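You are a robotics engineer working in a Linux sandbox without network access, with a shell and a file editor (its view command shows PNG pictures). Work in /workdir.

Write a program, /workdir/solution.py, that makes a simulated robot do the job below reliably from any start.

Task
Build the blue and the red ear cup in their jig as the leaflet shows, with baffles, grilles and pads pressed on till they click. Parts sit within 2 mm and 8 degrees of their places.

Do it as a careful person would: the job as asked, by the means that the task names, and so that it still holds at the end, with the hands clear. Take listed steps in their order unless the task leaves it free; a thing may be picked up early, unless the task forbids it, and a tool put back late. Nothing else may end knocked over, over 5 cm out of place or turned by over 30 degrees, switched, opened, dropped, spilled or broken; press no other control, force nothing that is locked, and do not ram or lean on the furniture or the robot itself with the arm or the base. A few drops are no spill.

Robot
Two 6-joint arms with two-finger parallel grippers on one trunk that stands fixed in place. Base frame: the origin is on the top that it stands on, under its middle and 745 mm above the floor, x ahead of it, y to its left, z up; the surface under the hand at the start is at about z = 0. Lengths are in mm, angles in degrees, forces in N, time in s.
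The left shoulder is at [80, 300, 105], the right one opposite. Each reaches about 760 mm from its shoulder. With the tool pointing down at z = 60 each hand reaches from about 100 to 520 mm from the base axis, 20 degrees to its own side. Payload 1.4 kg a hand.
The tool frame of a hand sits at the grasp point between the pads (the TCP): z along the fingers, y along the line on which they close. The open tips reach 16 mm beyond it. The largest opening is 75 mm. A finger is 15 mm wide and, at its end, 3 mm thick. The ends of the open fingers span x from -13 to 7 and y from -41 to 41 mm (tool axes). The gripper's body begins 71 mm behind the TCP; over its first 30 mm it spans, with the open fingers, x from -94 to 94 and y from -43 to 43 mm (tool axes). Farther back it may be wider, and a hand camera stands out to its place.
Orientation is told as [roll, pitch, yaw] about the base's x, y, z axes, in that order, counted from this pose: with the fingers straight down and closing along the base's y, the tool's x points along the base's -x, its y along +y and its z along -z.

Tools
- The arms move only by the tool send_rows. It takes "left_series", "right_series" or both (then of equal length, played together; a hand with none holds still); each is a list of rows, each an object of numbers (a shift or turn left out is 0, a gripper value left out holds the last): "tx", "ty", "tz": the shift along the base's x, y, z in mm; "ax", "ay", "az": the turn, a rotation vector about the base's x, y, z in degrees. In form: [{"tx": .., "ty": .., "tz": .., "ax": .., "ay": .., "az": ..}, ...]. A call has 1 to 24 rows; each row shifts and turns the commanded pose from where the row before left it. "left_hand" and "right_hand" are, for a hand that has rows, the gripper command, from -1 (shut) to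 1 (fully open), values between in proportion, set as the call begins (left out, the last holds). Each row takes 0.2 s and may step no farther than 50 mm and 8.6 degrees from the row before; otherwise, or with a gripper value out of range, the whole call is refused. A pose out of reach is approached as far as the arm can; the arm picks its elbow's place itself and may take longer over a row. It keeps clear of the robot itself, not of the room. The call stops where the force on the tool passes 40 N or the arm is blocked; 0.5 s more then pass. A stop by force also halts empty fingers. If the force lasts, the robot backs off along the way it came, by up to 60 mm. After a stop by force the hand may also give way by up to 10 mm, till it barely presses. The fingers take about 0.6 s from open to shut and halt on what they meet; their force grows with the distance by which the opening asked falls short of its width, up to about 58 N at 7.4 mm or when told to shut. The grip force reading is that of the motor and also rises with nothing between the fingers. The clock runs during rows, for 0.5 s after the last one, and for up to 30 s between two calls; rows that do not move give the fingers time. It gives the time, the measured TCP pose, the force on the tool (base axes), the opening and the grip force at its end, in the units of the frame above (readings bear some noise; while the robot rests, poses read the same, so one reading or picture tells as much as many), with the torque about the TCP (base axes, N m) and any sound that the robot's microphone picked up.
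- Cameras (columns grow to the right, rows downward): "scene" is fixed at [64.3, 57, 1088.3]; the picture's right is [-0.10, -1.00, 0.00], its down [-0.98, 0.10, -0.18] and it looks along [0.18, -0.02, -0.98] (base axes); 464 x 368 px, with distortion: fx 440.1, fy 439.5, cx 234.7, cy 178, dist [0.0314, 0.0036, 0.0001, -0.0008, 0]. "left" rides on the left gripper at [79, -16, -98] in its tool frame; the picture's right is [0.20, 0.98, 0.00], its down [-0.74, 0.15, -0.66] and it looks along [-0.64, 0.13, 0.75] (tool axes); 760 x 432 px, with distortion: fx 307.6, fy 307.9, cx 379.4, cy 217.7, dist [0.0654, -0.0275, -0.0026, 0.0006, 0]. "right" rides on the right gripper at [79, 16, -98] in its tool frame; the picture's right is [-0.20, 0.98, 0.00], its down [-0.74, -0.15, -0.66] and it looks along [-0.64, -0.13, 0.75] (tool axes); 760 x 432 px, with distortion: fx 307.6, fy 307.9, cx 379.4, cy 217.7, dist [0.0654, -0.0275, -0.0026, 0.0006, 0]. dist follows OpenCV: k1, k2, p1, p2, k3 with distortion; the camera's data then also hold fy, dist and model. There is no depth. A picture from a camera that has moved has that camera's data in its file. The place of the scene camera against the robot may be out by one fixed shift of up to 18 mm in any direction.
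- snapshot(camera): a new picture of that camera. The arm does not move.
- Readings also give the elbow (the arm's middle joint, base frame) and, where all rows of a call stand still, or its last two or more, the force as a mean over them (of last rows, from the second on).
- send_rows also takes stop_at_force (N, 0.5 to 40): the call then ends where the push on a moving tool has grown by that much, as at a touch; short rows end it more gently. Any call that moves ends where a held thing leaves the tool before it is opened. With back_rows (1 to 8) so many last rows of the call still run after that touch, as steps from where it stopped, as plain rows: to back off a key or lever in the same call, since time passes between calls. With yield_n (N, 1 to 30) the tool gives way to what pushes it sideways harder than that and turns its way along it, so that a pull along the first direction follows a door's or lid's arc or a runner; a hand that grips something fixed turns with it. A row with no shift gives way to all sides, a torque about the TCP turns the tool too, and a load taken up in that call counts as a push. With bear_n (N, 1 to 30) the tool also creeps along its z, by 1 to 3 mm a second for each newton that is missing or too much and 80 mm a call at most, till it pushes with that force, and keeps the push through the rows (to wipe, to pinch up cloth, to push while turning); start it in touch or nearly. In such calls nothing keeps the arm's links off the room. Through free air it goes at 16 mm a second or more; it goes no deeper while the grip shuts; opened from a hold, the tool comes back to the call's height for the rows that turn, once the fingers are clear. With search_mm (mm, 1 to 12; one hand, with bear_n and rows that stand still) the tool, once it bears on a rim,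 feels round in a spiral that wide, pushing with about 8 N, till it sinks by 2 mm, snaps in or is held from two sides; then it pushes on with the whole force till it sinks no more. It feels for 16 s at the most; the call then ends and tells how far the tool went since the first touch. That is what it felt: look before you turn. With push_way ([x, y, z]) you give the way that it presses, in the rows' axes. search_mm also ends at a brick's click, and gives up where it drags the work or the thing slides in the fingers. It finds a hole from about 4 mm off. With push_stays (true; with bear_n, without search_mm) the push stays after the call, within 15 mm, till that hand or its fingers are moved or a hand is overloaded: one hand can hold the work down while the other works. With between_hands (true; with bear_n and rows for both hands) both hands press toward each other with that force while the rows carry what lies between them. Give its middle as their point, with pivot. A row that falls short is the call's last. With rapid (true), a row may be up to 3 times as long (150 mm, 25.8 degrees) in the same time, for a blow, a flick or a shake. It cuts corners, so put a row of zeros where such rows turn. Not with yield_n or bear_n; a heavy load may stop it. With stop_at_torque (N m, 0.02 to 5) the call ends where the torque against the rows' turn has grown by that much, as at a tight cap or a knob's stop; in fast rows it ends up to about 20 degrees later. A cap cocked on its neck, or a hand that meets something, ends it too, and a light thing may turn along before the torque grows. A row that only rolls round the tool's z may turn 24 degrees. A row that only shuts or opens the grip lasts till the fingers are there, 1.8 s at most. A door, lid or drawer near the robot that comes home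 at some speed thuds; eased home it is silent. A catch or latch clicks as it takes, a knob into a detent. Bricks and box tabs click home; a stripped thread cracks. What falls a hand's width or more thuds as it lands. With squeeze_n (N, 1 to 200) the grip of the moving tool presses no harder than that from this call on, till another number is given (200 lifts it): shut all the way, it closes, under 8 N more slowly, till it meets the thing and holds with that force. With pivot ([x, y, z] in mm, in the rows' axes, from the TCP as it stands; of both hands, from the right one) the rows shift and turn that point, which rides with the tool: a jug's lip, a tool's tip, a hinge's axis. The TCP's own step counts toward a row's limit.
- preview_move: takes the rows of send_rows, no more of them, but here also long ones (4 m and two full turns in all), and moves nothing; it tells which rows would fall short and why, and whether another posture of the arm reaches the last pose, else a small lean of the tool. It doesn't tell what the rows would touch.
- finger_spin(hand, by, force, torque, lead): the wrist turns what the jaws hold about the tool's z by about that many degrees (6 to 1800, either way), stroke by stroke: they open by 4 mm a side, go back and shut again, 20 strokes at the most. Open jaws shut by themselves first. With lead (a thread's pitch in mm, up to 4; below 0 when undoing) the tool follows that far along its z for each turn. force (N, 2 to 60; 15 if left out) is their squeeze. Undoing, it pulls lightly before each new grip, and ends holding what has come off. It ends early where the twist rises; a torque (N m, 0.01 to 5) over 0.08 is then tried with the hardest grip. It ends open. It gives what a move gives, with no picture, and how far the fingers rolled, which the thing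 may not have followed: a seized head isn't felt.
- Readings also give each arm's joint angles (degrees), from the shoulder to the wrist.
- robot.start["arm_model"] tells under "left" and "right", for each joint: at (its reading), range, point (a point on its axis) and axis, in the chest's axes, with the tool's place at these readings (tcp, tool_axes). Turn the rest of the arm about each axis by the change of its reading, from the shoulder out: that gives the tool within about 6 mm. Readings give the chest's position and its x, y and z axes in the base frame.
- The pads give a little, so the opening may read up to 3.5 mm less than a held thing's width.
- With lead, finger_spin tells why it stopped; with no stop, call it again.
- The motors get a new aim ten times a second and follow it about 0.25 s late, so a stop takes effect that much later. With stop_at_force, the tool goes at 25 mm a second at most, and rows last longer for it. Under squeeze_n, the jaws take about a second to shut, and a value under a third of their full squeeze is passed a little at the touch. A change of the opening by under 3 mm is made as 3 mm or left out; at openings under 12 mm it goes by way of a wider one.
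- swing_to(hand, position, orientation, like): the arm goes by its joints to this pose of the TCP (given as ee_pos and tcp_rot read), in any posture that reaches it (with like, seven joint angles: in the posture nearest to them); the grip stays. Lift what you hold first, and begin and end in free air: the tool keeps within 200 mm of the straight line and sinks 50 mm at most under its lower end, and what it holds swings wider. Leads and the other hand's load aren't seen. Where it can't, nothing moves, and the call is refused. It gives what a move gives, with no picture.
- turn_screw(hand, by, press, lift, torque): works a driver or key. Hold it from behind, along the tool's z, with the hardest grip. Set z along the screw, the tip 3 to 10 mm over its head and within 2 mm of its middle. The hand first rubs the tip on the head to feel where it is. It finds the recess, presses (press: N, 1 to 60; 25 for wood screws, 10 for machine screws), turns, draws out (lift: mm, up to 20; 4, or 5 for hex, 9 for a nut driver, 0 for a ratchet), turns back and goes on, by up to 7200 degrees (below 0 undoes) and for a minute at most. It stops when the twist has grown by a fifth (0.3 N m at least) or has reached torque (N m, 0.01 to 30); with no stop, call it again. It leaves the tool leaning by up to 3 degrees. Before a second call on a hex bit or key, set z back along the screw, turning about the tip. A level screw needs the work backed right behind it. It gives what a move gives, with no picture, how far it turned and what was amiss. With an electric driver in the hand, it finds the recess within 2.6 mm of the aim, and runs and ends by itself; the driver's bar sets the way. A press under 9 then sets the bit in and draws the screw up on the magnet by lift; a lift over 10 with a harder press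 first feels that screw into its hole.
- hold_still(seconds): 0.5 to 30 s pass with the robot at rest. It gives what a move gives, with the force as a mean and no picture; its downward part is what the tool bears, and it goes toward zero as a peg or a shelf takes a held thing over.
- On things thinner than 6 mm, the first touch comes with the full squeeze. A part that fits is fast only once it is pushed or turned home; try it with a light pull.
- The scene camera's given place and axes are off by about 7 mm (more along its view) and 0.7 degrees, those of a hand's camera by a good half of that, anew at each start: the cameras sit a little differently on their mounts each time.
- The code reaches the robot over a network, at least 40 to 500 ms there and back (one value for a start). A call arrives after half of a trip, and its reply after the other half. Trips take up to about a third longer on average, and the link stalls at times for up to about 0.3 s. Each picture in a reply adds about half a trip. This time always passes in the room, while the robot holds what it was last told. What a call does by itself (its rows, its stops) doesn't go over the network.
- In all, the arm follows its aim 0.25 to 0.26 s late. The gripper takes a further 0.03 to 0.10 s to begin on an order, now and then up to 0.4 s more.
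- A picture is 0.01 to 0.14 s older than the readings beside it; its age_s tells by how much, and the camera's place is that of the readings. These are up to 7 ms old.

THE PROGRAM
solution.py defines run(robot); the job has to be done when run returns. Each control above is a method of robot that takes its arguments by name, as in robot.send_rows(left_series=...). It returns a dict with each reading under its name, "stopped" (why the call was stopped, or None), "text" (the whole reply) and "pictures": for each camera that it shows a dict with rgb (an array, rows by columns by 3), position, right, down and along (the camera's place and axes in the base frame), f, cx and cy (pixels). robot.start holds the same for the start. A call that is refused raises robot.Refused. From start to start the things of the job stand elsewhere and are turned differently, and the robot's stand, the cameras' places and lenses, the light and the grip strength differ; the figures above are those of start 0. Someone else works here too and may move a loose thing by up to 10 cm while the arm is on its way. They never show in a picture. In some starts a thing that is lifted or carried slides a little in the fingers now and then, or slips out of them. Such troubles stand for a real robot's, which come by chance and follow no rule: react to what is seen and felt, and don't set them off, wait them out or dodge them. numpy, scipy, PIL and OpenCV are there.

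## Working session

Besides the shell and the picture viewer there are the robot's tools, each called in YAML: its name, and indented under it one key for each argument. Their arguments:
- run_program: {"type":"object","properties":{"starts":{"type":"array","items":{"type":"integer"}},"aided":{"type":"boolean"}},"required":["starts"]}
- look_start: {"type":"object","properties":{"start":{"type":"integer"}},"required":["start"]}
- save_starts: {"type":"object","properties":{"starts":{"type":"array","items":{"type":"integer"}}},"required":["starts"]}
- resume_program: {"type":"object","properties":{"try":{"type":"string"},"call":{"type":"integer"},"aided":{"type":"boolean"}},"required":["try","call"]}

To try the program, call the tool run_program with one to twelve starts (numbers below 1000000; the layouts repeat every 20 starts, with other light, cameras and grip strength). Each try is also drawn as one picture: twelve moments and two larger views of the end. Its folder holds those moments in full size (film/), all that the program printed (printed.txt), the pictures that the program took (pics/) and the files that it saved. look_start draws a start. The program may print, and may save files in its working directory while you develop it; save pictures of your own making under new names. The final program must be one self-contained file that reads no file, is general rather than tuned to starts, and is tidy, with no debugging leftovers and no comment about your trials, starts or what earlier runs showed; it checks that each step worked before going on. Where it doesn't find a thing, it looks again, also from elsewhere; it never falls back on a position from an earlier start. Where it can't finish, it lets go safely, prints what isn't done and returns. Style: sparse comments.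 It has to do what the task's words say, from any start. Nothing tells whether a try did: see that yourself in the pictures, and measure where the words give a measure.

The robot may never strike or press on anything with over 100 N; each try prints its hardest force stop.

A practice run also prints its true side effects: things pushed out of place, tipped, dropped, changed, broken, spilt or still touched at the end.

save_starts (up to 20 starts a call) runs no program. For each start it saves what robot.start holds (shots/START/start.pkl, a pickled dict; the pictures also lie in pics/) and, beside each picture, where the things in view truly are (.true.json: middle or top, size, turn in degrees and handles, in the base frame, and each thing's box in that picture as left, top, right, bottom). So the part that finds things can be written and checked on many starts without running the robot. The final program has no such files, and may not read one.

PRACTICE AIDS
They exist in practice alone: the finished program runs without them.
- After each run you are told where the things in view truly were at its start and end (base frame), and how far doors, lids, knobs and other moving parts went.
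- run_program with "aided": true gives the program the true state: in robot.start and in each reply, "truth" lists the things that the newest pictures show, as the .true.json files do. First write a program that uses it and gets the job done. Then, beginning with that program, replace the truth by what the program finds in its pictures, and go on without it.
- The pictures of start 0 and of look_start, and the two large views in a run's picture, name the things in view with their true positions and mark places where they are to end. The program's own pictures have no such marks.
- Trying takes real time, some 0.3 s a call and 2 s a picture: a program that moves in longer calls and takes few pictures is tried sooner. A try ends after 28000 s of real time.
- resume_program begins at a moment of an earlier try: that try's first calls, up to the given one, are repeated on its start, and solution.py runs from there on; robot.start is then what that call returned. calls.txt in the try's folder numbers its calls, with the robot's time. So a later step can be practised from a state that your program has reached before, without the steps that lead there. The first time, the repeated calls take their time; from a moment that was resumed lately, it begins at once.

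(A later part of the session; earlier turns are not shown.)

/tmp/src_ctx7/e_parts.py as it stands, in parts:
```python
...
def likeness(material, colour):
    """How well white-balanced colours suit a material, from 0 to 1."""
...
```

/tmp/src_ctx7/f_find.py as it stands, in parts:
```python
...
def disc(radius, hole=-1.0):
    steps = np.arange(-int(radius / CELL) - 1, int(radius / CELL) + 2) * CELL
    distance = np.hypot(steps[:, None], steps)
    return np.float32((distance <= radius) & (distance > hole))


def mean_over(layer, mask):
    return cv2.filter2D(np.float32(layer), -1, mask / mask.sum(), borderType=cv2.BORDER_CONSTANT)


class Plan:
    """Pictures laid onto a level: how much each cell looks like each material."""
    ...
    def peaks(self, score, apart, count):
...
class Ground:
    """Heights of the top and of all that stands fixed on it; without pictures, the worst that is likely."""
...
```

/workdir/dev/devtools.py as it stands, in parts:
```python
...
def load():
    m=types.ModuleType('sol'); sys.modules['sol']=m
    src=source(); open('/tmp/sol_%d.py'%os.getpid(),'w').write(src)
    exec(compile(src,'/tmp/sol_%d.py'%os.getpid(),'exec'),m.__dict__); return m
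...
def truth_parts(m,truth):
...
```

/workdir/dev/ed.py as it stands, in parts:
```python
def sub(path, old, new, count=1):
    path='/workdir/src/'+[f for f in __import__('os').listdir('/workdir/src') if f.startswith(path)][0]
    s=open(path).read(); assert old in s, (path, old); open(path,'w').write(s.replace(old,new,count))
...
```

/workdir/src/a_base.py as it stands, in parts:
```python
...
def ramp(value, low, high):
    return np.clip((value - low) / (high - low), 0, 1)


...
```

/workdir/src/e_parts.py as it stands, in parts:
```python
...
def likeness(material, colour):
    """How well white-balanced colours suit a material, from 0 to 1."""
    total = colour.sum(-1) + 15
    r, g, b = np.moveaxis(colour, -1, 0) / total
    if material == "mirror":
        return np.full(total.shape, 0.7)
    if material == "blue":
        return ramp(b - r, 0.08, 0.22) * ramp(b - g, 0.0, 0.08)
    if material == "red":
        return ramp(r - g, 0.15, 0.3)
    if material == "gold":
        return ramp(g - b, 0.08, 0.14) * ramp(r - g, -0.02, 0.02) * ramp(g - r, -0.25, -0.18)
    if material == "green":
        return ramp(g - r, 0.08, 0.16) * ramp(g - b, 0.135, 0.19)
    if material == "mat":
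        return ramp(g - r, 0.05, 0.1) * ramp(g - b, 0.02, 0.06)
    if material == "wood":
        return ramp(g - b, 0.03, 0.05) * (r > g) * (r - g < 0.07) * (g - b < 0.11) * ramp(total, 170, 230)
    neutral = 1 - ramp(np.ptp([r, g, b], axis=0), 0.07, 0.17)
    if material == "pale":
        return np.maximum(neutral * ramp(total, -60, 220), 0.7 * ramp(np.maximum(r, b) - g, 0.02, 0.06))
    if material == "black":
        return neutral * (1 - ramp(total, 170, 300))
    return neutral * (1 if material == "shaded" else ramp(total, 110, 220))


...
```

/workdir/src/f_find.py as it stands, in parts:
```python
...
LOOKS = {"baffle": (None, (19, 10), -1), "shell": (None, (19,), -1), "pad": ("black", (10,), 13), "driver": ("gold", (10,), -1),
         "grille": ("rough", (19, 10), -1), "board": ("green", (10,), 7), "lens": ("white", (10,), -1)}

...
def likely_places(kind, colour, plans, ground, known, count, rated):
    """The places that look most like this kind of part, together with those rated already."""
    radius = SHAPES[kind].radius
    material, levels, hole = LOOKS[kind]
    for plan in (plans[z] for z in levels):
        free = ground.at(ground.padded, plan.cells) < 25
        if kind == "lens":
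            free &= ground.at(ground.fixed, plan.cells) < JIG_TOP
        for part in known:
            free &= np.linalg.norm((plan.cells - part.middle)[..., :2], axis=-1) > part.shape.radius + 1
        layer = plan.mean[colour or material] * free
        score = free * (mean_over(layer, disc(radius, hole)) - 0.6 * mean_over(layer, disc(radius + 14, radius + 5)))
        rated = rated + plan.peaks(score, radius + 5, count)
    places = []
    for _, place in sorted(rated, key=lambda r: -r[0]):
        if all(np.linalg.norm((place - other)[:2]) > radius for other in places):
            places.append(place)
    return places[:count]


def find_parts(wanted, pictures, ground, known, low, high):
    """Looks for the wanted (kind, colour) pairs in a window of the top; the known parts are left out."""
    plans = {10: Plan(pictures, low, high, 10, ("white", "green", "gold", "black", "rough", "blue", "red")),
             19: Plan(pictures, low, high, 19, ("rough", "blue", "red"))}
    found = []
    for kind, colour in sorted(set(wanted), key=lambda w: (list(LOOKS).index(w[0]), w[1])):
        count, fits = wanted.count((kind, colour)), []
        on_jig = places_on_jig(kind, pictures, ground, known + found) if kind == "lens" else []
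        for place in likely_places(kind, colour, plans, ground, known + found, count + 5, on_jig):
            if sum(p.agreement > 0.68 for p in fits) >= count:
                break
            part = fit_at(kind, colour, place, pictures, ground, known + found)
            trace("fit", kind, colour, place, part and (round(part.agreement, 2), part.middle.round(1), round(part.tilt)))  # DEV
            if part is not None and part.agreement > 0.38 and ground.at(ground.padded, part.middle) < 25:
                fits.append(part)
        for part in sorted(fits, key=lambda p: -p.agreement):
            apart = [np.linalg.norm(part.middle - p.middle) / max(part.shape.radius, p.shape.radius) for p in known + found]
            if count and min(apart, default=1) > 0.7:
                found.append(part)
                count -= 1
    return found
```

```bash
cd /workdir; cat src/i_handle.py
```

```text
# ---------------------------------------------------------------- taking and putting

# To feel the rim that guides a part: how far aside the part is set on it, and the radius of the edge that touches.
FEELERS = {"lens": (4.0, 4.8), "board": (5.5, 1.5), "driver": (4.0, 10.0)}
# Where to try, in steps along and across the view, till a part drops in.
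TRIES = [(0, 0), (0, 0), (-1, 0), (1, 0), (0, 0), (0, 1), (0, -1), (-2, 0), (2, 0), (0, 0), (-1, 1), (1, -1), (1, 1), (-1, -1)]
HOVER = 2.2
# Ways in which a part may have moved in the fingers: degrees about the grip, and millimetres toward the tips.
SLIPS = [(0, 0), (0, 4), (-12, 0), (12, 0), (-25, 0), (25, 0), (0, 8)]
# The opening of the fingers for pressing on a part.
PRESS_GAPS = {"shell": 50.5, "lens": 9, "board": 3, "baffle": 36, "driver": 26, "grille": 26, "pad": 41}
CLICKING = ("baffle", "grille", "pad")


def lose(bench, part):
    """Forgets a part that is not where it was believed to be; gives the trouble to raise."""
    if part in bench.parts:
        bench.parts.remove(part)
        bench.lost.append(part.middle)
    return Trouble("a %s is not where it was" % part.kind)


def beside(bench, part):
    return [p for p in bench.parts if p is not part and np.linalg.norm((p.middle - part.middle)[:2]) < 85]


def sight(bench, picture, part, reaches, leeway, least=0.35):
    """Fits a part afresh to one picture; False if it is not seen there."""
    before = part.pose
    part.fit([picture], reaches, leeway, beside(bench, part), slack=0.01)
    trace("sight", part, picture, step_between(before, part.pose))  # DEV
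    if part.agreement < least:
        part.pose = before
    return part.agreement >= least


def gripping(arm):
    return arm.held is not None and abs(arm.gap - arm.width + 1.5) < 4.5


def sight_held(bench, arm, picture, afresh=True):
    """Measures how the part sits in the fingers, afresh or only if it has slid; True if it has."""
    part = arm.held
    believed = part.pose = picture.tool @ arm.in_hand
    if not gripping(arm):
        raise Trouble("a %s has slipped" % part.kind)
    middle = part.middle
    sight(bench, picture, part, (2, 1, 0.7), [1, 1, 0.8, 0.7, 0.7, 2], 0.25)
    fits = [(max(part.agreement, 0.3) + 0.13, part.pose)]
    for swing, slide in SLIPS if part.agreement < 0.5 else SLIPS[:1]:
        part.pose = picture.tool @ frame(turn(Y * swing), (TIP + slide) * Z) @ shifted(arm.in_hand, -TIP * Z)
        sight(bench, picture, part, (5, 3, 2, 1, 0.7), [3, 3, 3, 6, 6, 6], 0)
        fits.append((part.agreement - abs(swing) / 400 - slide / 80, part.pose))
    part.pose = max(fits, key=lambda f: f[0])[1]
    slid = (np.linalg.norm(np.cross(part.middle - middle, unit(middle - picture.pose[:3, 3]))) > 0.6
            or np.linalg.norm(step_between(believed, part.pose)[3:]) > 2.5)
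    trace("slid" if slid else "held", step_between(arm.in_hand, inverse(picture.tool) @ part.pose).round(1), np.round([f[0] for f in fits], 2))  # DEV
    if afresh or slid:
        arm.in_hand = inverse(picture.tool) @ part.pose
    part.pose = picture.tool @ arm.in_hand
    return slid


def in_cup(bench, colour, kind):
    return next((p for p in bench.parts if p.cup == colour and p.kind == kind), None)


def seat_of(bench, colour, kind):
    return bench.jig @ frame(p=(0, NEST_Y[colour], SEATS[kind]))


def look_at_cup(bench, arm, colour, afresh=True):
    """A picture, with the arm's pose made to agree with the jig and the cup in it."""
    picture, shell = arm.look(), in_cup(bench, colour, "shell")

    def agree(change):
        arm.local = change @ arm.local
        picture.update()
        if arm.held:
            arm.held.pose = picture.tool @ arm.in_hand

    agree(np.eye(4))
    if afresh or not shell:
        near = [p for p in bench.parts if np.linalg.norm(p.middle - bench.jig[:3, 3]) < 150]
        seen, _, count, share = fit_jig(picture, bench.jig, (13, 9, 6, 4, 2, 2), [4, 4, 3, 0.7, 0.7, 0.7],
                                        lambda points: np.any([p.hides(picture, points) for p in near], 0))
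        trace("anchor", count, round(share, 2), step_between(bench.jig, seen).round(2))  # DEV
        if count >= 40 and share > 0.4:
            agree(bench.jig @ inverse(seen))
    if shell:
        seat = shell.pose
        if sight(bench, picture, shell, (2, 1, 0.7), ([0.8, 0.8, 0.6] if afresh else [0.3, 0.3, 0.15]) + [0.05] * 3, 0.3):
            agree(frame(p=(seat - shell.pose)[:3, 3]))
        shell.pose = seat
    return picture


def come_down(arm, target, across, along):
    """Lowers the hand to a pose without going beyond it."""
    for _ in range(2):
        arm.move(shifted(target, 3 * Z), pace=8, rest=1, care=1)
        if arm.settle(target, across=across, along=along) < 2.7:
            break


def as_gripped(part, in_hand):
    """How a part comes to lie between the pads as they shut on it."""
    middle = frame(p=Z * (GRIPS[part.kind][1] + 2))
    held = in_hand @ middle
    R = held[:3, :3]
    if part.kind == "board":
        wall = R[:, np.argmax(np.abs(R[1, :2]))]
        R = turn_onto(wall, Y * np.sign(wall[1])) @ R
    else:
        R = turn_onto(R[:, 2], R[:, 2] * [1, 0, 1]) @ R
    return frame(R, held[:3, 3] * [1, 0, 1]) @ inverse(middle)


def take(bench, part, move):
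    arm, hold = move.arm, move.hold
    bench.park(bench.other(arm))
    tool = part.pose @ hold.tool
    part.failed.append((arm, tool))
    if not any(bench.go(arm, shifted(tool, way_out(tool) * up), move.opening) for up in (40, 32, 24)):
        raise Trouble("there is no clear way to a " + part.kind)
    picture = arm.look()
    if not sight(bench, picture, part, (4, 3, 2, 1), [5, 5, 1.5, 3, 3, 8], 0.35 if part.sought or part.kind == "grille" else 0.55):
        raise lose(bench, part)
    for other in beside(bench, part):
        if not other.cup:
            sight(bench, picture, other, (3, 2, 1), [4, 4, 1.5, 2, 2, 5], 0.5)
    tool = part.pose @ hold.tool
    arm.move(shifted(tool, way_out(tool) * (part.shape.height - GRIPS[part.kind][1] + 4.5)), pace=10, rest=2, care=1)
    if not sight(bench, arm.look(), part, (2, 1, 0.7), [2, 2, 1, 2, 2, 3]):
        raise lose(bench, part)
    come_down(arm, part.pose @ hold.tool, *((1.2, 0.9) if part.kind in ("shell", "pad") else (0.8, 0.5)))
    trace("miss", step_between(part.pose @ hold.tool @ frame(p=TIP * Z), arm.pose @ frame(p=TIP * Z)).round(1))  # DEV
    before, arm.held, arm.width = arm.pose, part, hold.width
    arm.in_hand = as_gripped(part, inverse(before) @ part.pose)
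    arm.fingers(0, squeeze_n=GRIPS[part.kind][2], rest=7)
    trace("gripped", part.kind, hold.width, arm.gap)  # DEV
    if gripping(arm) and np.linalg.norm((arm.pose - before)[:2, 3]) < 3.5:
        arm.move(shifted(arm.pose, 22 * Z), pace=8, rest=2)
    if (arm.pose - before)[2, 3] < 10:
        arm.held = None
        arm.fingers(move.opening, rest=4)
        raise Trouble("the fingers caught on something by a " + part.kind)
    sight_held(bench, arm, arm.look())
    part.failed.pop()
    part.checked = False


def let_go(arm, up):
    """Stops leaning on the held part, opens and rises; opens wider if the fingers catch."""
    arm.send([arm.ease()] * 2)
    arm.held.pose = arm.pose @ arm.in_hand
    arm.held, low = None, arm.pose[2, 3]
    for wider in (LET_GO, 2 * LET_GO):
        if arm.pose[2, 3] < low + up / 3:
            arm.fingers(arm.width + wider, rest=4)
            arm.move(shifted(arm.pose, up * Z), pace=6, rest=2)


def carry(bench, arm, goal, heights=(28, 18)):
    """Takes the held part to over a pose; False if there is no clear way."""
    return any(bench.go(arm, shifted(goal, up * Z) @ inverse(arm.in_hand)) for up in heights)


def set_down(bench, arm, goal):
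    """Sets the held part down on the mat."""
    part = arm.held
    sight_held(bench, arm, arm.look())
    tool = inverse(arm.in_hand)
    come_down(arm, shifted(goal, (3 - lowest_of(goal, part, tool, arm.width)) * Z) @ tool, 2.0, 1.0)
    arm.sink(4)
    let_go(arm, 35)
    picture, released = arm.look(), part.pose
    level = frame(turn_onto(released[:3, 2], Z) @ released[:3, :3], released[:3, 3] * [1, 1, 0])
    for guess in (released, level):
        part.pose = guess
        if sight(bench, picture, part, (5, 3, 2, 1), [4, 4, 2, 8, 8, 8], 0.55):
            return
    raise lose(bench, part)


def off_seat(bench, picture, part, colour):
    """How far the part is from its seat, across the line of sight: sideways and upward."""
    miss = part.pose[:3, 3] - seat_of(bench, colour, part.kind)[:3, 3] + (part.pose[:3, 2] - Z) * part.shape.height
    ray = unit(part.middle - picture.pose[:3, 3])
    sideways = unit(np.cross(ray, Z))
    upward = np.cross(sideways, ray)
    return np.array([miss @ sideways, miss @ upward / upward[2]])


def rests_well(bench, picture, part, colour, highest):
    sideways, upward = off_seat(bench, picture, part, colour)
    askew = angle_between(np.abs(part.pose[:3, 0] @ bench.jig[:3, :3]) * [1, 1, 0], Y) if part.kind == "board" else 0
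    trace("rests", part.kind, (part.pose - seat_of(bench, colour, part.kind))[:3, 3].round(2), round(part.tilt, 1), round(sideways, 2), round(upward, 2), round(askew, 1))  # DEV
    return abs(sideways) < 1.6 and -2.5 < upward < highest + 0.6 and part.tilt < 3 + 45 / part.shape.radius and askew < 4


class Insertion:
    """Sets the held part, turned as R, into its place in the cup."""

    def __init__(self, bench, arm, colour, R):
        self.bench, self.arm, self.colour, self.part = bench, arm, colour, arm.held
        self.seat = frame(R, seat_of(bench, colour, self.part.kind)[:3, 3])
        self.mouth, self.engaged, _ = MOUTHS[self.part.kind]
        self.clear = max(self.mouth, SHAPES["shell"].height - SEATS[self.part.kind] if self.part.kind != "shell" else 0)
        self.ray, self.felt = None, False

    def tool(self, shift):
        return shifted(self.seat, shift) @ inverse(self.arm.in_hand)

    @property
    def height(self):
        return (self.arm.pose @ self.arm.in_hand - self.seat)[2, 3]

    def look(self, afresh=False):
        picture = look_at_cup(self.bench, self.arm, self.colour, afresh)
        if sight_held(self.bench, self.arm, picture, afresh):
            self.felt = False
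        self.ray = unit(self.part.middle - picture.pose[:3, 3])
        return picture

    def hover(self, shift, across):
        target = self.tool(shift)
        if np.linalg.norm((target - self.arm.pose)[:3, 3]) > 3.5:
            self.arm.move(target, pace=5, rest=1, care=1)
        self.arm.settle(target, self.arm.in_hand[:3, 3], across, 1.0, 1.2)

    def lift(self):
        self.arm.move(shifted(self.arm.pose, (self.mouth + HOVER - self.height) * Z), pace=3, rest=2)

    def approach(self):
        bench, arm = self.bench, self.arm
        if not carry(bench, arm, self.seat, (self.clear + 22, self.clear + 14)):
            raise Trouble("there is no clear way to the %s cup" % self.colour)
        self.look(True)
        tool = self.tool((self.engaged + 1) * Z)
        if hand_cost(bench, tool, arm.width + LET_GO - 2, self.part) + lean_cost(tool) == np.inf:
            raise Trouble("a %s sits badly in the fingers" % self.part.kind)
        self.hover((self.clear + 5) * Z, 1.0)
        self.look(True)

    def feel(self):
        """Rests the part on the rim, whose height tells how far from the camera it is."""
        arm, (aside, radius) = self.arm, FEELERS[self.part.kind]
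        side = min((way * unit(np.cross(self.ray, Z)) for way in (1, -1)),
                   key=lambda side: hand_cost(self.bench, self.tool(aside * side + self.mouth * Z), arm.width, self.part))
        self.hover(aside * side + (self.mouth + HOVER + 1) * Z, 0.8)
        arm.sink(HOVER + 1)
        self.look()
        edge = ring(radius) @ self.part.pose[:3, :3].T
        above = self.height + edge[edge @ side > 0, 2].min() - self.mouth
        trace("felt", round(above, 2), round(self.part.tilt, 1), (self.part.pose - self.seat)[:3, 3].round(1), self.ray.round(2))  # DEV
        if abs(above) < 3.5 and (self.part.pose - self.seat)[:3, 3] @ side > 0.6 * aside:
            arm.in_hand = shifted(arm.in_hand, -above / self.ray[2] * self.ray @ arm.pose[:3, :3])
            self.felt = True
        self.lift()

    def line_up(self, offset):
        for _ in range(4):
            way = self.arm.drift(self.seat[:3, 3] + self.mouth * Z)
            self.hover(offset + self.mouth * Z - HOVER * way, 0.3)
            self.look()
            miss = (self.part.pose - self.seat)[:3, 3] + way * (self.height - self.mouth) - self.mouth * Z - offset
            trace("aim", offset.round(1), miss.round(2), round(self.height, 2), round(self.part.tilt, 1))  # DEV
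            if np.linalg.norm(miss) < 0.45 and self.part.tilt < 2.5:
                break

    def run(self):
        """Lets go of the part once it has dropped past the rim."""
        self.approach()
        for count, (along, across) in enumerate(TRIES):
            if self.part.kind in FEELERS and (not self.felt or count % 5 == 4):
                self.feel()
            ahead = unit(self.ray * [1, 1, 0])
            self.line_up(0.6 * (along * ahead + across * np.cross(Z, ahead)))
            self.arm.sink(self.height)
            self.look()
            trace("sunk", self.part.kind, count, (self.part.pose - self.seat)[:3, 3].round(2), round(self.part.tilt, 1))  # DEV
            if self.height < self.engaged and np.linalg.norm((self.part.pose - self.seat)[:2, 3]) < 3:
                return let_go(self.arm, self.clear + 16)
            self.lift()
        raise Trouble("a %s does not go into the %s cup" % (self.part.kind, self.colour))


def hand_over(bench, arm, colour, wanted):
    """Takes the empty hand over a cup, its fingers down and turned about as wanted; False if it can't."""
    place = seat_of(bench, colour, "shell")[:3, 3] + 68 * Z
    options = [(abs((heading - wanted + 90) % 180 - 90) / 15, frame(hand_axes(heading, 4), place))
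               for _, heading in headings(arm, place)]
    tool = cheapest(options, lambda tool: posture_cost(bench, arm, tool, 0), lambda tool: robot_cost(bench, arm, tool))[1]
    return tool is not None and bench.go(arm, tool)


def seated(bench, arm, part, colour, highest, votes):
    """Whether a part rests on its seat, or no more than so much over it, by the votes of what was felt and up to three views."""
    seat, made_out = seat_of(bench, colour, part.kind)[:3, 3], part.clicked
    for view in range(3):
        if view and not hand_over(bench, arm, colour, arm.heading + 55):
            continue
        picture = look_at_cup(bench, arm, colour)
        believed, level = part.pose, frame(turn_onto(part.pose[:3, 2], Z) @ part.pose[:3, :3], seat)
        fits = []
        for favour, pose, reaches, leeway in ((0.1, level, (1.5, 1, 0.7), [0.6, 0.6, 1, 0.7, 0.7, 4]),
                                              (0, shifted(level, 2 * Z), (4, 2, 1, 0.7), [2, 2, 2, 6, 6, 6]),
                                              (0, believed, (4, 2, 1, 0.7), [2, 2, 2, 6, 6, 6])):
            part.pose = pose
            sight(bench, picture, part, reaches, leeway, 0)
            fits.append((part.agreement + favour, part.pose))
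        agreement, part.pose = max(fits, key=lambda f: f[0])
        if agreement > 0.45:
            made_out = True
            votes += 1 if rests_well(bench, picture, part, colour, highest) else -1
        else:
            part.pose = believed
        if abs(votes) > 1:
            break
    if not made_out:
        raise lose(bench, part)
    return votes > 0


def press(bench, arm, part, colour, forces):
    """Presses on a part in the cup with growing force, till it clicks."""
    seat = seat_of(bench, colour, part.kind)
    R = hand_axes(arm.heading)
    tool = frame(R, np.r_[seat[:2, 3], part.pose[2, 3] + part.shape.height] - TIP * R[:, 2])
    arm.move(shifted(tool, max((arm.pose - tool)[2, 3], 8) * Z), pace=8, gap=PRESS_GAPS[part.kind], rest=2)
    before = arm.snaps
    come_down(arm, shifted(tool, (2.5 + part.tilt / 4) * Z), 0.8, 1.3)
    arm.sink(3)
    for force in forces:
        if arm.snaps > before or arm.force[2] > 36:
            break
        arm.bear(force)
        trace("press", force, step_between(tool @ frame(p=TIP * Z), arm.pose @ frame(p=TIP * Z)).round(1), arm.force)  # DEV
    part.clicked |= arm.snaps > before and part.kind in CLICKING
    arm.bear(0, rows=3)
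    arm.move(shifted(tool, 25 * Z), pace=8, rest=2)


def near_seat(bench, part, colour):
    miss = (part.pose - seat_of(bench, colour, part.kind))[:3, 3]
    return np.hypot(*miss[:2]) < 3 and abs(miss[2]) < 6 and part.tilt < 15


def send_home(bench, arm, part, colour, dropped_in):
    """Sees to it that a part that lies in the cup is home, and notes it."""
    part.checked = True
    home = seated(bench, arm, part, colour, MOUTHS[part.kind][2], int(dropped_in))
    for forces in ((2, 4), (4, 8, 12)):
        if not home and near_seat(bench, part, colour):
            # One finger is to meet the high side first.
            if part.tilt > 2 and hand_over(bench, arm, colour, np.degrees(np.arctan2(part.pose[1, 2], part.pose[0, 2])) + 90):
                look_at_cup(bench, arm, colour)
            press(bench, arm, part, colour, forces)
            home = seated(bench, arm, part, colour, MOUTHS[part.kind][2], 0)
    if home and part.kind in CLICKING:
        for attempt in range(2):
            if not part.clicked and (not attempt or hand_over(bench, arm, colour, arm.heading + 70)):
                if attempt:
                    look_at_cup(bench, arm, colour)
                press(bench, arm, part, colour, (5, 10, 15, 20, 25, 30, 35, 40))
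        home = part.clicked and seated(bench, arm, part, colour, 1.0, 2)
    if not home:
        raise Trouble("a %s does not sit well in the %s cup" % (part.kind, colour))
    part.cup, part.pose = colour, frame(turn_onto(part.pose[:3, 2], Z) @ part.pose[:3, :3], seat_of(bench, colour, part.kind)[:3, 3])
    if part.kind == "baffle":
        in_cup(bench, colour, "shell").shape = CLOSED_CUP
        bench.covered += [p for p in bench.parts if p.cup == colour and p.kind != "shell"]
        bench.parts = [p for p in bench.parts if p not in bench.covered]
```

```bash
cd /workdir; cat src/j_main.py
```

```text
# ---------------------------------------------------------------- the job

def needed(bench):
    """The (kind, colour) pairs of the parts that are not known yet."""
    wanted = [(kind, colour if kind in ("shell", "baffle") else None) for kind in SEATS for colour in NEST_Y]
    for part in bench.parts + bench.covered:
        wanted.remove((part.kind, part.colour))
    return wanted


def take_stock(bench, pictures, middle=None):
    """Looks for the unknown parts in these pictures, about a place or on the whole top."""
    half = np.array([150, 150]) if middle is not None else np.array([335, TABLE_HALF])
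    middle = middle[:2] if middle is not None else np.array([385, bench.jig[1, 3]])
    found = find_parts(needed(bench), pictures, bench.ground, bench.parts, middle - half, middle + half)
    for part in found:
        bench.ground.account_for(part)
        part.sought = pictures is not bench.pictures
        trace("found", part.kind, part.colour, part.middle.round(1), round(part.tilt), round(part.agreement, 2))  # DEV
    bench.parts += found


def look_about(bench, arm, place):
    """Pictures of a place from several sides."""
    out = place - arm.foot
    distance, bearing = np.hypot(*out[:2]), np.degrees(np.arctan2(out[1], out[0])) * arm.sign
    lean = float(np.clip((distance - 330) / 9, 0, 25))
    taken = []
    for twist, height in ((0, 150), (60, 130), (-60, 130)):
        if bench.visit(arm, np.clip(distance, 200, 400), bearing, height, twist * (1 - lean / 40), lean, gap=0):
            taken.append(arm.look())
    return taken


def look_again(bench):
    pictures = []
    for arm in bench.arms:
        bench.park(bench.other(arm))
        pictures += look_round(bench, arm)
    take_stock(bench, pictures)


def search(bench, kind, colour):
    """Looks for a missing part: where it was last seen, then all over the top."""
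    def missing():
        return not loose(bench, kind, colour)

    while bench.lost and missing():
        place = bench.lost.pop()
        arm = nearest_arm(bench, place)
        bench.park(bench.other(arm))
        take_stock(bench, look_about(bench, arm, place), place)
    if missing():
        look_again(bench)
    if missing():
        raise Trouble("no %s was found for the %s cup" % (kind, colour))


def loose(bench, kind, colour):
    """The loose parts that would do: first one that lies in the cup, then those on its side."""
    return sorted((p for p in bench.parts if p.kind == kind and p.colour in (None, colour) and not p.cup),
                  key=lambda p: (not near_seat(bench, p, colour), -p.middle[1] * NEST_Y[colour]))


def nearest_arm(bench, place):
    return min(bench.arms, key=lambda arm: arm.distance_to(place))


def plan_aside(bench, part, taker=None):
    """The best move of a part to a free place from which the taker can get it."""
    spots = {arm: free_spots(bench, part, [arm, taker or arm]) for arm in bench.arms}
    return plan_move(bench, part, lambda arm, hold: spot_poses(arm, part, hold, spots[arm], max(1, part.tilt - 20)))


def move_aside(bench, part, move):
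    trace("plan aside", part.kind, part.middle.round(), move and (move.arm.side, move.hold.azimuth, move.hold.lean, move.goal[:3, 3].round()))  # DEV
    if move is None:
        raise lose(bench, part)
    take(bench, part, move)
    part.shunts += 1
    if not carry(bench, move.arm, move.goal):
        raise Trouble("there is no clear way to a free place")
    set_down(bench, move.arm, move.goal)


def free_hand(bench, arm):
    """Puts down what the hand still holds: on a free place, or else where it is."""
    part, hold = arm.held, Hold(arm.held.kind, 0, 0)
    hold.tool, hold.width = inverse(arm.in_hand), arm.width
    hold.lean = np.degrees(np.arctan2(-hold.tool[2, 0], -hold.tool[2, 2]))
    poses = spot_poses(arm, part, hold, free_spots(bench, part, [arm]), 181)
    for _ in range(3):
        goal = way_down(bench, arm, part, hold, poses)[1]
        if goal is not None and carry(bench, arm, goal):
            return set_down(bench, arm, goal)
        poses = [(cost, pose) for cost, pose in poses if pose is not goal]
    for _ in range(3):
        if arm.sink(40):
            break
    let_go(arm, 35)


def advance(bench, kind, colour):
    """Makes one move toward having this kind of part in the cup."""
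    if not loose(bench, kind, colour):
        search(bench, kind, colour)
    seat, part = seat_of(bench, colour, kind), loose(bench, kind, colour)[0]
    arm = nearest_arm(bench, seat[:3, 3])
    for other in bench.parts:
        if not other.cup and other is not part and np.linalg.norm((other.middle - seat[:3, 3])[:2]) < NEST_ROOM + other.shape.radius:
            return move_aside(bench, other, plan_aside(bench, other)[1])
    if near_seat(bench, part, colour) and (part.clicked or not part.checked):
        bench.park(bench.other(arm))
        if hand_over(bench, arm, colour, arm.heading):
            return send_home(bench, arm, part, colour, False)
    cost, move = plan_move(bench, part, lambda arm, hold: seat_poses(arm, part, hold, seat))
    trace("plan", kind, colour, part.middle.round(), round(cost, 1), move and (move.arm.side, move.hold.azimuth, move.hold.lean))  # DEV
    if cost > 6:
        cost_aside, aside = plan_aside(bench, part, arm)
        if cost_aside + 4 + 5 * part.shunts < cost:
            return move_aside(bench, part, aside)
    if move is None:
        other = min((p for p in beside(bench, part) if not p.cup), default=part, key=lambda p: np.linalg.norm(p.middle - part.middle))
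        return move_aside(bench, other, None if other is part else plan_aside(bench, other)[1])
    take(bench, part, move)
    snaps = move.arm.snaps
    part.failed.append((move.arm, move.goal @ move.hold.tool))
    Insertion(bench, move.arm, colour, move.goal[:3, :3]).run()
    part.clicked = kind in CLICKING and move.arm.snaps > snaps
    if move.arm.distance_to(seat[:3, 3]) < 420:
        send_home(bench, move.arm, part, colour, True)
    else:
        bench.park(move.arm)


def clear_hands(bench):
    """Takes the hands up and empties them."""
    for arm in bench.arms:
        if arm.held:
            arm.held.pose = arm.pose @ arm.in_hand
            arm.fingers(0, rest=5)
            if arm.gap < 1.5:
                lose(bench, arm.held)
                arm.held = None
            elif not gripping(arm):
                arm.width = arm.gap + 1.5
        if arm.pose[2, 3] < 70:
            arm.move(shifted(arm.pose, (75 - arm.pose[2, 3]) * Z), pace=8, rest=2)
        if arm.held:
            free_hand(bench, arm)


def survey(bench):
    for arm in bench.arms:
        if arm.pose[0, 3] > 330:
            arm.move(shifted(arm.pose, [-130, 0, 35]))
    for arm in bench.arms:
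        if not arm.calibrated:
            bench.park(bench.other(arm))
            get_bearings(bench, arm)
            bench.pictures += look_round(bench, arm)
            arm.calibrated = True
    bench.ground = Ground(bench.jig, bench.pictures)
    take_stock(bench, bench.pictures)
    if needed(bench):
        look_again(bench)


def persist(bench, attempts, step, done):
    """Repeats a step till its aim is reached, clearing the hands after each mishap."""
    troubled = False
    for _ in range(attempts):
        if done():
            break
        try:
            if troubled:
                clear_hands(bench)
            troubled = False
            step()
        except (Trouble, bench.robot.Refused) as trouble:
            print("Trying again:", trouble)
            trace("TROUBLE", trouble)  # DEV
            troubled = True
    return done()


def withdraw(bench):
    clear_hands(bench)
    for arm in bench.arms:
        bench.park(arm)


def run(robot):
    bench = Bench(robot)
    trace("bench", bench)  # DEV
    steps = [(kind, colour) for kind in SEATS for colour in NEST_Y]
    if persist(bench, 3, lambda: survey(bench), lambda: bool(bench.parts)):
        while steps and persist(bench, 14, lambda: advance(bench, *steps[0]),
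                                lambda: steps[0] in [(p.kind, p.cup) for p in bench.parts + bench.covered]):
            steps.pop(0)
    persist(bench, 3, lambda: withdraw(bench), lambda: all(arm.parked is arm.angles and not arm.held for arm in bench.arms))
    print("Not done: " + ", ".join("%s %s" % step[::-1] for step in steps) if steps else "Both cups are built.")
```

```bash
cd /workdir; cp -r src /tmp/src_ctx8; cat dev/t7.py; cat dev/t11.py; cat dev/devtools.py; ls dev
```

```text
"""t7.py [prefix..]: detection on the kept surveys"""
import sys,glob,pickle; sys.path.insert(0,'/workdir/dev')
import devtools as D, numpy as np, cv2, time
np.set_printoptions(precision=1,suppress=True,linewidth=220)
m=D.load(); verbose='-v' in sys.argv
for path in sorted(p for a in [a for a in sys.argv[1:] if a[0]!='-'] or [''] for p in glob.glob(f'/workdir/surv/{a}*')):
    d=pickle.load(open(path,'rb')); P,jig=d['P'],d['jig']; L=[]; m.trace=lambda *a: L.append(a)
    t0=time.time(); g=m.Ground(jig,P)
    wanted=[(k,c if k in('shell','baffle') else None) for k in m.SHAPES for c in('blue','red')]
    found=m.find_parts(wanted,P,g,[],(50,jig[1,3]-600),(720,jig[1,3]+600)); T=D.truth_parts(m,d['T']); out=[]
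    if verbose:
        for a in L: print('   ',*a)
    for p in found:
        t=min([t for t in T if t.kind==p.kind],key=lambda t:np.linalg.norm(t.t['centre']-p.middle)); e=p.middle-t.t['centre']
        if np.linalg.norm(e)>4 or abs(p.tilt-t.t['tilt'])>8: out.append(f"BAD {p.kind} {p.agreement:.2f} {p.middle} e{e} t{p.tilt:.0f}/{t.t['tilt']}")
    false=[(a[4][0],a[1]) for a in L if a[0]=='fit' and a[4] and min(np.linalg.norm(a[4][1]-t.t['centre']) for t in T if t.kind==a[1])>10]
    print(path.split('/')[-1][:-4],'%.0fs'%(time.time()-t0),len(found),'weakest %.2f %s'%min((p.agreement,p.kind) for p in found),'false %.2f %s'%max(false,default=(0,'')),*out,flush=True)
"""t11.py SURV:kind:x,y .. : survey views of a true part with the fit from its true place"""
import sys,glob,pickle; sys.path.insert(0,'/workdir/dev')
import devtools as D, numpy as np, cv2, time
np.set_printoptions(precision=1,suppress=True,linewidth=220)
m=D.load(); ims=[]
for a in sys.argv[1:]:
    f,kind,xy=a.split(':'); xy=np.array(xy.split(','),float)
    d=pickle.load(open(glob.glob(f'/workdir/surv/{f}*')[0],'rb')); P,jig=d['P'],d['jig']; g=m.Ground(jig,P)
    T=D.truth_parts(m,d['T']); t=min((t for t in T if t.kind==kind),key=lambda t:np.linalg.norm(t.middle[:2]-xy))
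    p=m.fit_at(kind,t.colour,t.middle,P,g,[o for o in T if o is not t and np.linalg.norm(o.middle-t.middle)>20]); print(a,t.t['centre'],t.t['tilt'],round(p.agreement,2),p.middle,round(p.tilt))
    V=m.good_views(P,t.middle,p.shape.radius,5); row=[]
    for v,s in zip(V,p.shifts):
        q=m.Part(kind,t.colour,m.shifted(p.pose,s)); row.append(D.overlay(m,v,q,280))
    ims+=(row+[row[0]*0]*5)[:5]
D.sheet(ims,5)
import numpy as np, pickle, time, glob, os, sys, types
def source(dev=True):
    s=''.join(open(f).read() for f in sorted(glob.glob('/workdir/src/[a-z]_*.py')))
    if not dev: s=''.join(l for l in s.splitlines(True) if not l.rstrip().endswith('# DEV'))
    return s
def load():
    m=types.ModuleType('sol'); sys.modules['sol']=m
    src=source(); open('/tmp/sol_%d.py'%os.getpid(),'w').write(src)
    exec(compile(src,'/tmp/sol_%d.py'%os.getpid(),'exec'),m.__dict__); return m
class Rec:
    def __init__(s,m,robot):
        s.m=m; s.robot=robot; s.f=open('log.txt','w',buffering=1); s.t0=time.time(); s.pics=[]; s.sends=[]; s.sights=[]; m.trace=s; s.n=0; s.truth=None; s.troubles=0; s.most=5; s.cap=4000
        np.set_printoptions(precision=2,suppress=True,linewidth=220)
        s.truths=[]; snap=robot.snapshot
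        def snapshot(**k):
            r=snap(**k); s.truths.append(r.get('truth')); return r
        robot.snapshot=snapshot
    def __call__(s,kind,*a):
        if kind=='bench': s.bench=a[0]; return
        if kind=='picture':
            p,d=a; p.index=len(s.pics); s.pics.append(p); s.f.write(f'  pic {p.index} {p.arm.side}\n'); return
        if kind=='sight':
            part,p,step=a; s.sights.append((p.index,part.kind,part.colour,s.m.inverse(p.pose)@part.pose,part.agreement))
            T=[t for t in s.truths[p.index] or [] if KIND.get(t['name'])==part.kind]
            t=T and min(T,key=lambda t:np.linalg.norm(t['centre']-part.middle))
            s.f.write(f"  sight {part.kind} pic {p.index} agr {part.agreement:.2f} at {part.middle.round(1)} tilt {part.tilt:.1f} moved {step[:3].round(1)}"+(f" TRUE {t['centre']} t{t['tilt']} y{t['yaw']}" if t else '')+"\n"); return
        if kind=='send':
            arm,aims,before,r,o=a; s.n+=1
            ex=[l for l in r['text'].split('\n') if not l.startswith(('left_','right_','chest','time_s')) and 'joints allow' not in l]
            s.truth=r.get('truth',s.truth)
            s.sends.append((arm.side,aims[-1],before,arm.angles,arm.force,arm.moment,r['time_s']))
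            T=arm.pose
            s.f.write(f"    {r['time_s']:.0f}s {arm.side[0]} n{len(aims)} tip {(T[:3,3]+16*T[:3,2]).round(1)} F {arm.force} gap {arm.gap} {o if o else ''} {ex if ex else ''}\n"); return
        if kind=='clear': return
        s.f.write(f'[{time.time()-s.t0:.0f}] '+kind+' '+' '.join(str(x) for x in a)+'\n')
        s.troubles+=kind=='TROUBLE'
        if s.troubles>=s.most or time.time()-s.t0>s.cap: s.most=s.cap=1e9; raise SystemError('dev guard')
    def save(s,bench,**more):
        for a in bench.arms: a.robot=a.reply=None
        r=bench.robot; bench.robot=None
        for p in s.pics:
            for k in('free','cache','unspeckled'): p.__dict__.pop(k,None)
        pickle.dump(dict(bench=bench,pics=s.pics,sends=s.sends,sights=s.sights,truths=s.truths,start={k:v for k,v in s.robot.start.items()},**more),open('data.pkl','wb'))
def unpickle(run):
    d=pickle.load(open(f'/workdir/runs/{run}/data.pkl','rb'))
    m=sys.modules['sol']; b=d['bench']
    for p in d['pics']:
        if not hasattr(p,'lag'): p.lag=p.slack*m.LAG
    if len(b.arms[0].errors)==26:
        for arm in b.arms: arm.gains=np.ones(3,np.float32); e=arm.errors; arm.errors=np.r_[e[:12],np.zeros(10),e[20:25]]
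        b.jig=m.calibrate(b.arms,d['pics'],b.jig)
        for arm in b.arms: m.balance_colours(arm,[p for p in d['pics'] if p.arm is arm and p.jig_view is not None],b.jig)
    for p in d['pics']: p.free=p.free_of_hand()
    return d
KIND={'cup shell':'shell','lamp lens':'lens','round lamp board':'board','speaker driver':'driver','baffle ring':'baffle','speaker grille':'grille','ear pad':'pad'}
def truth_parts(m,truth):
    out=[]; seen={}
    for t in truth:
        k=KIND.get(t['name'])
        if k is None: continue
        n=seen[k]=seen.get(k,-1)+1
        p=m.Part(k,('blue','red')[n%2] if k in('shell','baffle') else None,m.frame(m.turn([0,0,t['yaw']]),np.array(t['centre'])-[0,0,m.SHAPES[k].height/2]))
        if t['tilt']==0: p.pose[2,3]=t['foot_top_z'][0]
        p.t=t; out.append(p)
    return out
def layout_truth(n):
    import json
    return (lambda d:d if isinstance(d,list) else d['things'])(json.load(open(f'/workdir/shots/{n%20}/pics/000_scene.true.json')))
def overlay(m,pic,part,size=300,half=None,gamma=.7,others=()):
    import cv2
    c=pic.project(part.middle); h=half or (part.shape.radius+7)*pic.scale_at(part.middle)*1.15; k=size/2/h
    im=cv2.warpAffine(pic.raw,np.array([[k,0,size/2-k*c[0]],[0,k,size/2-k*c[1]]]),(size,size),flags=cv2.INTER_CUBIC)
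    im=((im/255.)**gamma*255).astype(np.uint8)
    f=part.match(pic,part.pose,1.5,others)
    for q,e,w in zip(pic.project(m.apply(part.pose,f[:,:3])),f[:,6],f[:,7]):
        cv2.circle(im,tuple(np.int32((k*(q-c)+size/2)*4)),5,(255,255,0) if w>.3 and abs(e)<.9 else (255,0,255),-1,cv2.LINE_AA,2)
    return im
def sheet(ims,cols,path='/tmp/v.png'):
    import cv2
    ims=list(ims)
    while len(ims)%cols: ims.append(ims[0]*0)
    cv2.imwrite(path,np.vstack([np.hstack(ims[i:i+cols]) for i in range(0,len(ims),cols)])[...,::-1])
__pycache__
aimerr.py
boardfit.py
cam.py
devtools.py
dips.py
ed.py
errfit.py
fingfit.py
heldfit.py
ins.py
jig_006_start0.pkl
jig_006_start4.pkl
jigba.py
jigerr.py
jigfit.pkl
kin.py
lash.py
lash2.py
leads.py
leads2.py
lensfit.py
lg.py
libfit.py
marks.py
mkpics.py
mksurv.py
rawlib.py
refit.py
shapefit.py
slips.py
stiff.py
stub.py
t1.py
t10.py
t11.py
t12.py
t2.py
t3.py
t4.py
t5.py
t6.py
t7.py
t8.py
t9.py
tr.py
z.py
zp.py
```

```bash
cd /workdir; cat > dev/t13.py <<'EOF'
"""rank of the true lenses among the peaks of several scores"""
import sys,glob,pickle; sys.path.insert(0,'/workdir/dev')
import devtools as D, numpy as np, cv2, time
np.set_printoptions(precision=2,suppress=True,linewidth=220)
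m=D.load()
old=m.likeness
def lk(mat,c):
    if mat=='w2': return old('white',c)*(1-old('wood',c))
    if mat=='low': return c.min(-1)/200
    return old(mat,c)
m.likeness=lk
def sectors(r0,r1,n):
    d=m.disc(r1,r0); k=len(d)//2; a=np.arctan2(*np.mgrid[-k:k+1,-k:k+1])
    return [d*np.float32(np.cos(a-2*np.pi*i/n)>np.cos(np.pi/n*1.3)) for i in range(n)]
for path in sorted(glob.glob('/workdir/surv/*')):
    d=pickle.load(open(path,'rb')); P,jig=d['P'],d['jig']; g=m.Ground(jig,P)
    T=D.truth_parts(m,d['T']); plan=m.Plan(P,(50,jig[1,3]-600),(720,jig[1,3]+600),10,('white','w2','low'))
    free=(g.at(g.padded,plan.cells)<25)&(g.at(g.fixed,plan.cells)<8)
    for t in T:
        if t.kind!='lens': free&=np.linalg.norm((plan.cells-t.middle)[...,:2],axis=-1)>t.shape.radius+1
    L=[t for t in T if t.kind=='lens']; out=[]
    for name in ('white','w2','low'):
        layer=plan.mean[name]*free; inner=m.mean_over(layer,m.disc(9.1))
        S=np.sort([m.mean_over(layer,s) for s in sectors(14,23,6)],0)
        for nm,score in (('mean',inner-.6*m.mean_over(layer,m.disc(23,14))),('sec',inner-.8*S[-2])):
            pk=plan.peaks(score*free,14,30); r=[]
            for t in L:
                i=[i for i,(s,p) in enumerate(pk) if np.linalg.norm((p-t.middle)[:2])<7]
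                r.append('%2d(%.2f)'%(i[0],pk[i[0]][0]) if i else '--      ')
            f=[s for s,p in pk if min(np.linalg.norm((p-t.middle)[:2]) for t in L)>12]
            out.append(' '.join(r)+' f%.2f'%max(f,default=0))
    print(path.split('/')[-1][:2],' | '.join(out),flush=True)
EOF
time python dev/t13.py
```

```text
00 --        0(0.79) f0.58 | --        0(0.44) f0.39 | --        0(0.90) f0.74 | --        0(0.87) f0.61 | --        0(0.64) f0.41 | --        0(0.40) f0.29
00 --        0(0.80) f0.59 | --        0(0.46) f0.44 | --        0(0.90) f0.77 | --        0(0.88) f0.63 | --        0(0.62) f0.40 | --        0(0.40) f0.30
01  0(0.97)  1(0.84) f0.60 |  0(0.96)  1(0.72) f0.47 |  0(0.97)  1(0.95) f0.63 |  0(0.96)  1(0.94) f0.63 |  1(0.82)  0(0.82) f0.45 |  0(0.77)  1(0.71) f0.32
02  1(0.96)  0(0.97) f0.64 |  1(0.95)  0(0.96) f0.49 |  1(0.96)  0(0.97) f0.72 |  1(0.95)  0(0.96) f0.59 |  0(0.88)  1(0.86) f0.48 |  0(0.82)  1(0.81) f0.38
03  0(0.99)  1(0.97) f0.66 |  0(0.99)  1(0.93) f0.52 |  0(0.99)  1(0.97) f0.72 |  0(0.99)  1(0.93) f0.55 |  1(0.93)  0(0.96) f0.43 |  1(0.87)  0(0.90) f0.30
05  0(0.93)  1(0.90) f0.59 |  0(0.91)  1(0.82) f0.45 |  0(0.93)  1(0.90) f0.71 |  0(0.90)  1(0.81) f0.59 |  1(0.96)  0(1.02) f0.52 |  1(0.90)  0(0.94) f0.37
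06  0(0.93) --       f0.67 |  0(0.82) --       f0.57 |  0(0.93) --       f0.61 |  0(0.82) --       f0.61 |  0(0.90) --       f0.46 |  0(0.84) --       f0.32
06  0(0.96) --       f0.60 |  0(0.89) --       f0.48 |  0(0.96) --       f0.60 |  0(0.89) --       f0.60 |  0(1.00) --       f0.46 |  0(0.94) --       f0.33
07  0(0.97)  1(0.97) f0.59 |  0(0.96)  1(0.95) f0.43 |  0(0.97)  1(0.97) f0.72 |  0(0.96)  1(0.94) f0.57 |  1(0.88)  0(0.89) f0.49 |  0(0.84)  1(0.83) f0.34
08  0(0.97) --       f0.58 |  0(0.94) --       f0.45 |  0(0.97) --       f0.61 |  0(0.94) --       f0.57 |  0(0.89) --       f0.45 |  0(0.82) --       f0.31
09  0(0.97)  1(0.95) f0.66 |  0(0.96)  1(0.92) f0.57 |  0(0.97)  1(0.95) f0.68 |  0(0.96)  1(0.92) f0.67 |  1(0.90)  0(0.90) f0.55 |  0(0.85)  1(0.83) f0.40
10  0(0.86) --       f0.58 |  0(0.78) --       f0.46 |  0(0.86) --       f0.73 |  0(0.78) --       f0.58 |  0(0.86) --       f0.44 |  0(0.78) --       f0.32
11  0(0.97)  1(0.84) f0.59 |  0(0.96)  1(0.69) f0.46 |  0(0.97)  1(0.90) f0.60 |  0(0.96)  1(0.85) f0.59 |  1(0.81)  0(0.82) f0.46 |  0(0.76)  1(0.71) f0.31
12  0(0.97)  1(0.97) f0.61 |  1(0.96)  0(0.96) f0.49 |  0(0.97)  1(0.97) f0.68 |  1(0.96)  0(0.96) f0.59 |  1(0.87)  0(0.87) f0.41 |  1(0.82)  0(0.82) f0.29
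13  0(0.98)  4(0.56) f0.58 |  0(0.97)  4(0.41) f0.47 |  0(0.98)  1(0.81) f0.58 |  0(0.97)  1(0.79) f0.58 |  0(0.95)  1(0.53) f0.46 |  0(0.90)  1(0.39) f0.34
14  1(0.58)  0(0.91) f0.57 |  2(0.44)  0(0.86) f0.45 |  1(0.87)  0(0.91) f0.70 |  1(0.84)  0(0.86) f0.54 |  1(0.54)  0(0.92) f0.43 |  1(0.42)  0(0.86) f0.32
15  1(0.91)  0(0.98) f0.64 |  1(0.88)  0(0.98) f0.47 |  1(0.96)  0(0.98) f0.66 |  1(0.93)  0(0.98) f0.62 |  0(0.94)  1(0.79) f0.47 |  0(0.88)  1(0.71) f0.33
15  1(0.93)  0(0.97) f0.57 |  1(0.90)  0(0.96) f0.42 |  1(0.96)  0(0.97) f0.61 |  1(0.92)  0(0.96) f0.61 |  0(0.99)  1(0.78) f0.55 |  0(0.92)  1(0.70) f0.40
16  0(0.98)  1(0.98) f0.58 |  0(0.97)  1(0.97) f0.44 |  0(0.98)  1(0.98) f0.72 |  0(0.97)  1(0.97) f0.61 |  1(0.94)  0(0.95) f0.42 |  1(0.89)  0(0.91) f0.29
17 10(0.53)  0(0.98) f0.63 |  6(0.36)  0(0.95) f0.48 |  1(0.81)  0(0.98) f0.72 |  1(0.79)  0(0.95) f0.62 |  2(0.50)  0(0.74) f0.51 |  1(0.36)  0(0.69) f0.32
18  1(0.85)  0(0.88) f0.60 |  1(0.75)  0(0.81) f0.45 |  1(0.85)  0(0.88) f0.71 |  1(0.75)  0(0.81) f0.61 |  0(0.88)  1(0.82) f0.46 |  0(0.81)  1(0.76) f0.33
19 --        0(0.97) f0.58 | --        0(0.95) f0.45 | --        0(0.97) f0.75 | --        0(0.95) f0.61 | --        0(0.94) f0.44 | --        0(0.88) f0.33
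real	1m10.423s
user	1m36.818s
sys	0m1.018s
```

```bash
cd /workdir; cat dev/ed.py; PYTHONPATH=dev python - <<'EOF'
from ed import *
sub('e','''    neutral = 1 - ramp(np.ptp([r, g, b], axis=0), 0.07, 0.17)
''','''    if material == "snow":
        return likeness("white", colour) * (1 - likeness("wood", colour))
    neutral = 1 - ramp(np.ptp([r, g, b], axis=0), 0.07, 0.17)
''')
sub('f','"lens": ("white", (10,), -1)}','"lens": ("snow", (10,), -1)}')
sub('f','10, ("white", "green", "gold"','10, ("snow", "green", "gold"')
sub('f','''    places = []
    for _, place in sorted(rated''','''    places = []
    for _, place in sorted(rated''')
sub('f','''    return places[:count]
''','''    return places
''')
EOF
time python dev/t7.py
```

```text
def sub(path, old, new, count=1):
    path='/workdir/src/'+[f for f in __import__('os').listdir('/workdir/src') if f.startswith(path)][0]
    s=open(path).read(); assert old in s, (path, old); open(path,'w').write(s.replace(old,new,count))
def between(path, a, b, new):
    path='/workdir/src/'+[f for f in __import__('os').listdir('/workdir/src') if f.startswith(path)][0]
    s=open(path).read(); i=s.index(a); j=s.index(b,i) if b else len(s); open(path,'w').write(s[:i]+new+s[j:])
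00_011_start0 26s 14 weakest 0.54 driver false 0.36 grille
00_029_start60 27s 14 weakest 0.61 grille false 0.34 grille
01_025_start41 25s 14 weakest 0.59 driver false 0.19 driver
02_025_start42 25s 14 weakest 0.53 grille false 0.56 baffle
03_012_start23 27s 14 weakest 0.57 driver false 0.45 grille
05_026_start45 28s 14 weakest 0.50 driver false 0.40 grille
06_012_start26 32s 14 weakest 0.61 grille false 0.84 pad BAD pad 0.84 [340.1 120.1  14.7] e[173.1 342.1   6.7] t1/0
06_026_start46 35s 14 weakest 0.59 grille false 0.38 baffle
07_026_start47 28s 14 weakest 0.65 grille false 0.44 baffle
08_026_start48 26s 14 weakest 0.50 grille false 0.45 baffle BAD grille 0.50 [ 316.3 -333.    14. ] e[-0.7  2.  -2. ] t11/0
09_027_start49 30s 14 weakest 0.62 driver false 0.23 driver
10_027_start50 24s 14 weakest 0.60 grille false 0.29 grille
11_027_start51 27s 14 weakest 0.56 grille false 0.49 baffle
12_027_start52 27s 14 weakest 0.56 grille false 0.32 grille
13_028_start53 26s 14 weakest 0.54 grille false 0.52 baffle
14_028_start54 26s 14 weakest 0.55 grille false 0.46 baffle
15_012_start35 25s 14 weakest 0.54 driver false 0.75 grille BAD grille 0.75 [ 317.4 -286.2   15.5] e[   0.4 -701.2   -0.5] t1/0
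15_028_start55 27s 14 weakest 0.52 driver false 0.42 baffle BAD driver 0.52 [289.2 -50.2  13.2] e[ 0.2 -3.2  3.2] t32/34
16_028_start56 26s 13 weakest 0.61 driver false 0.39 baffle
17_029_start57 27s 13 weakest 0.51 driver false 0.33 baffle
18_029_start58 29s 14 weakest 0.61 driver false 0.47 baffle
Still running in the background as job /tmp/bash_jobs.1000/143b8493a080 (pid 8251).
```

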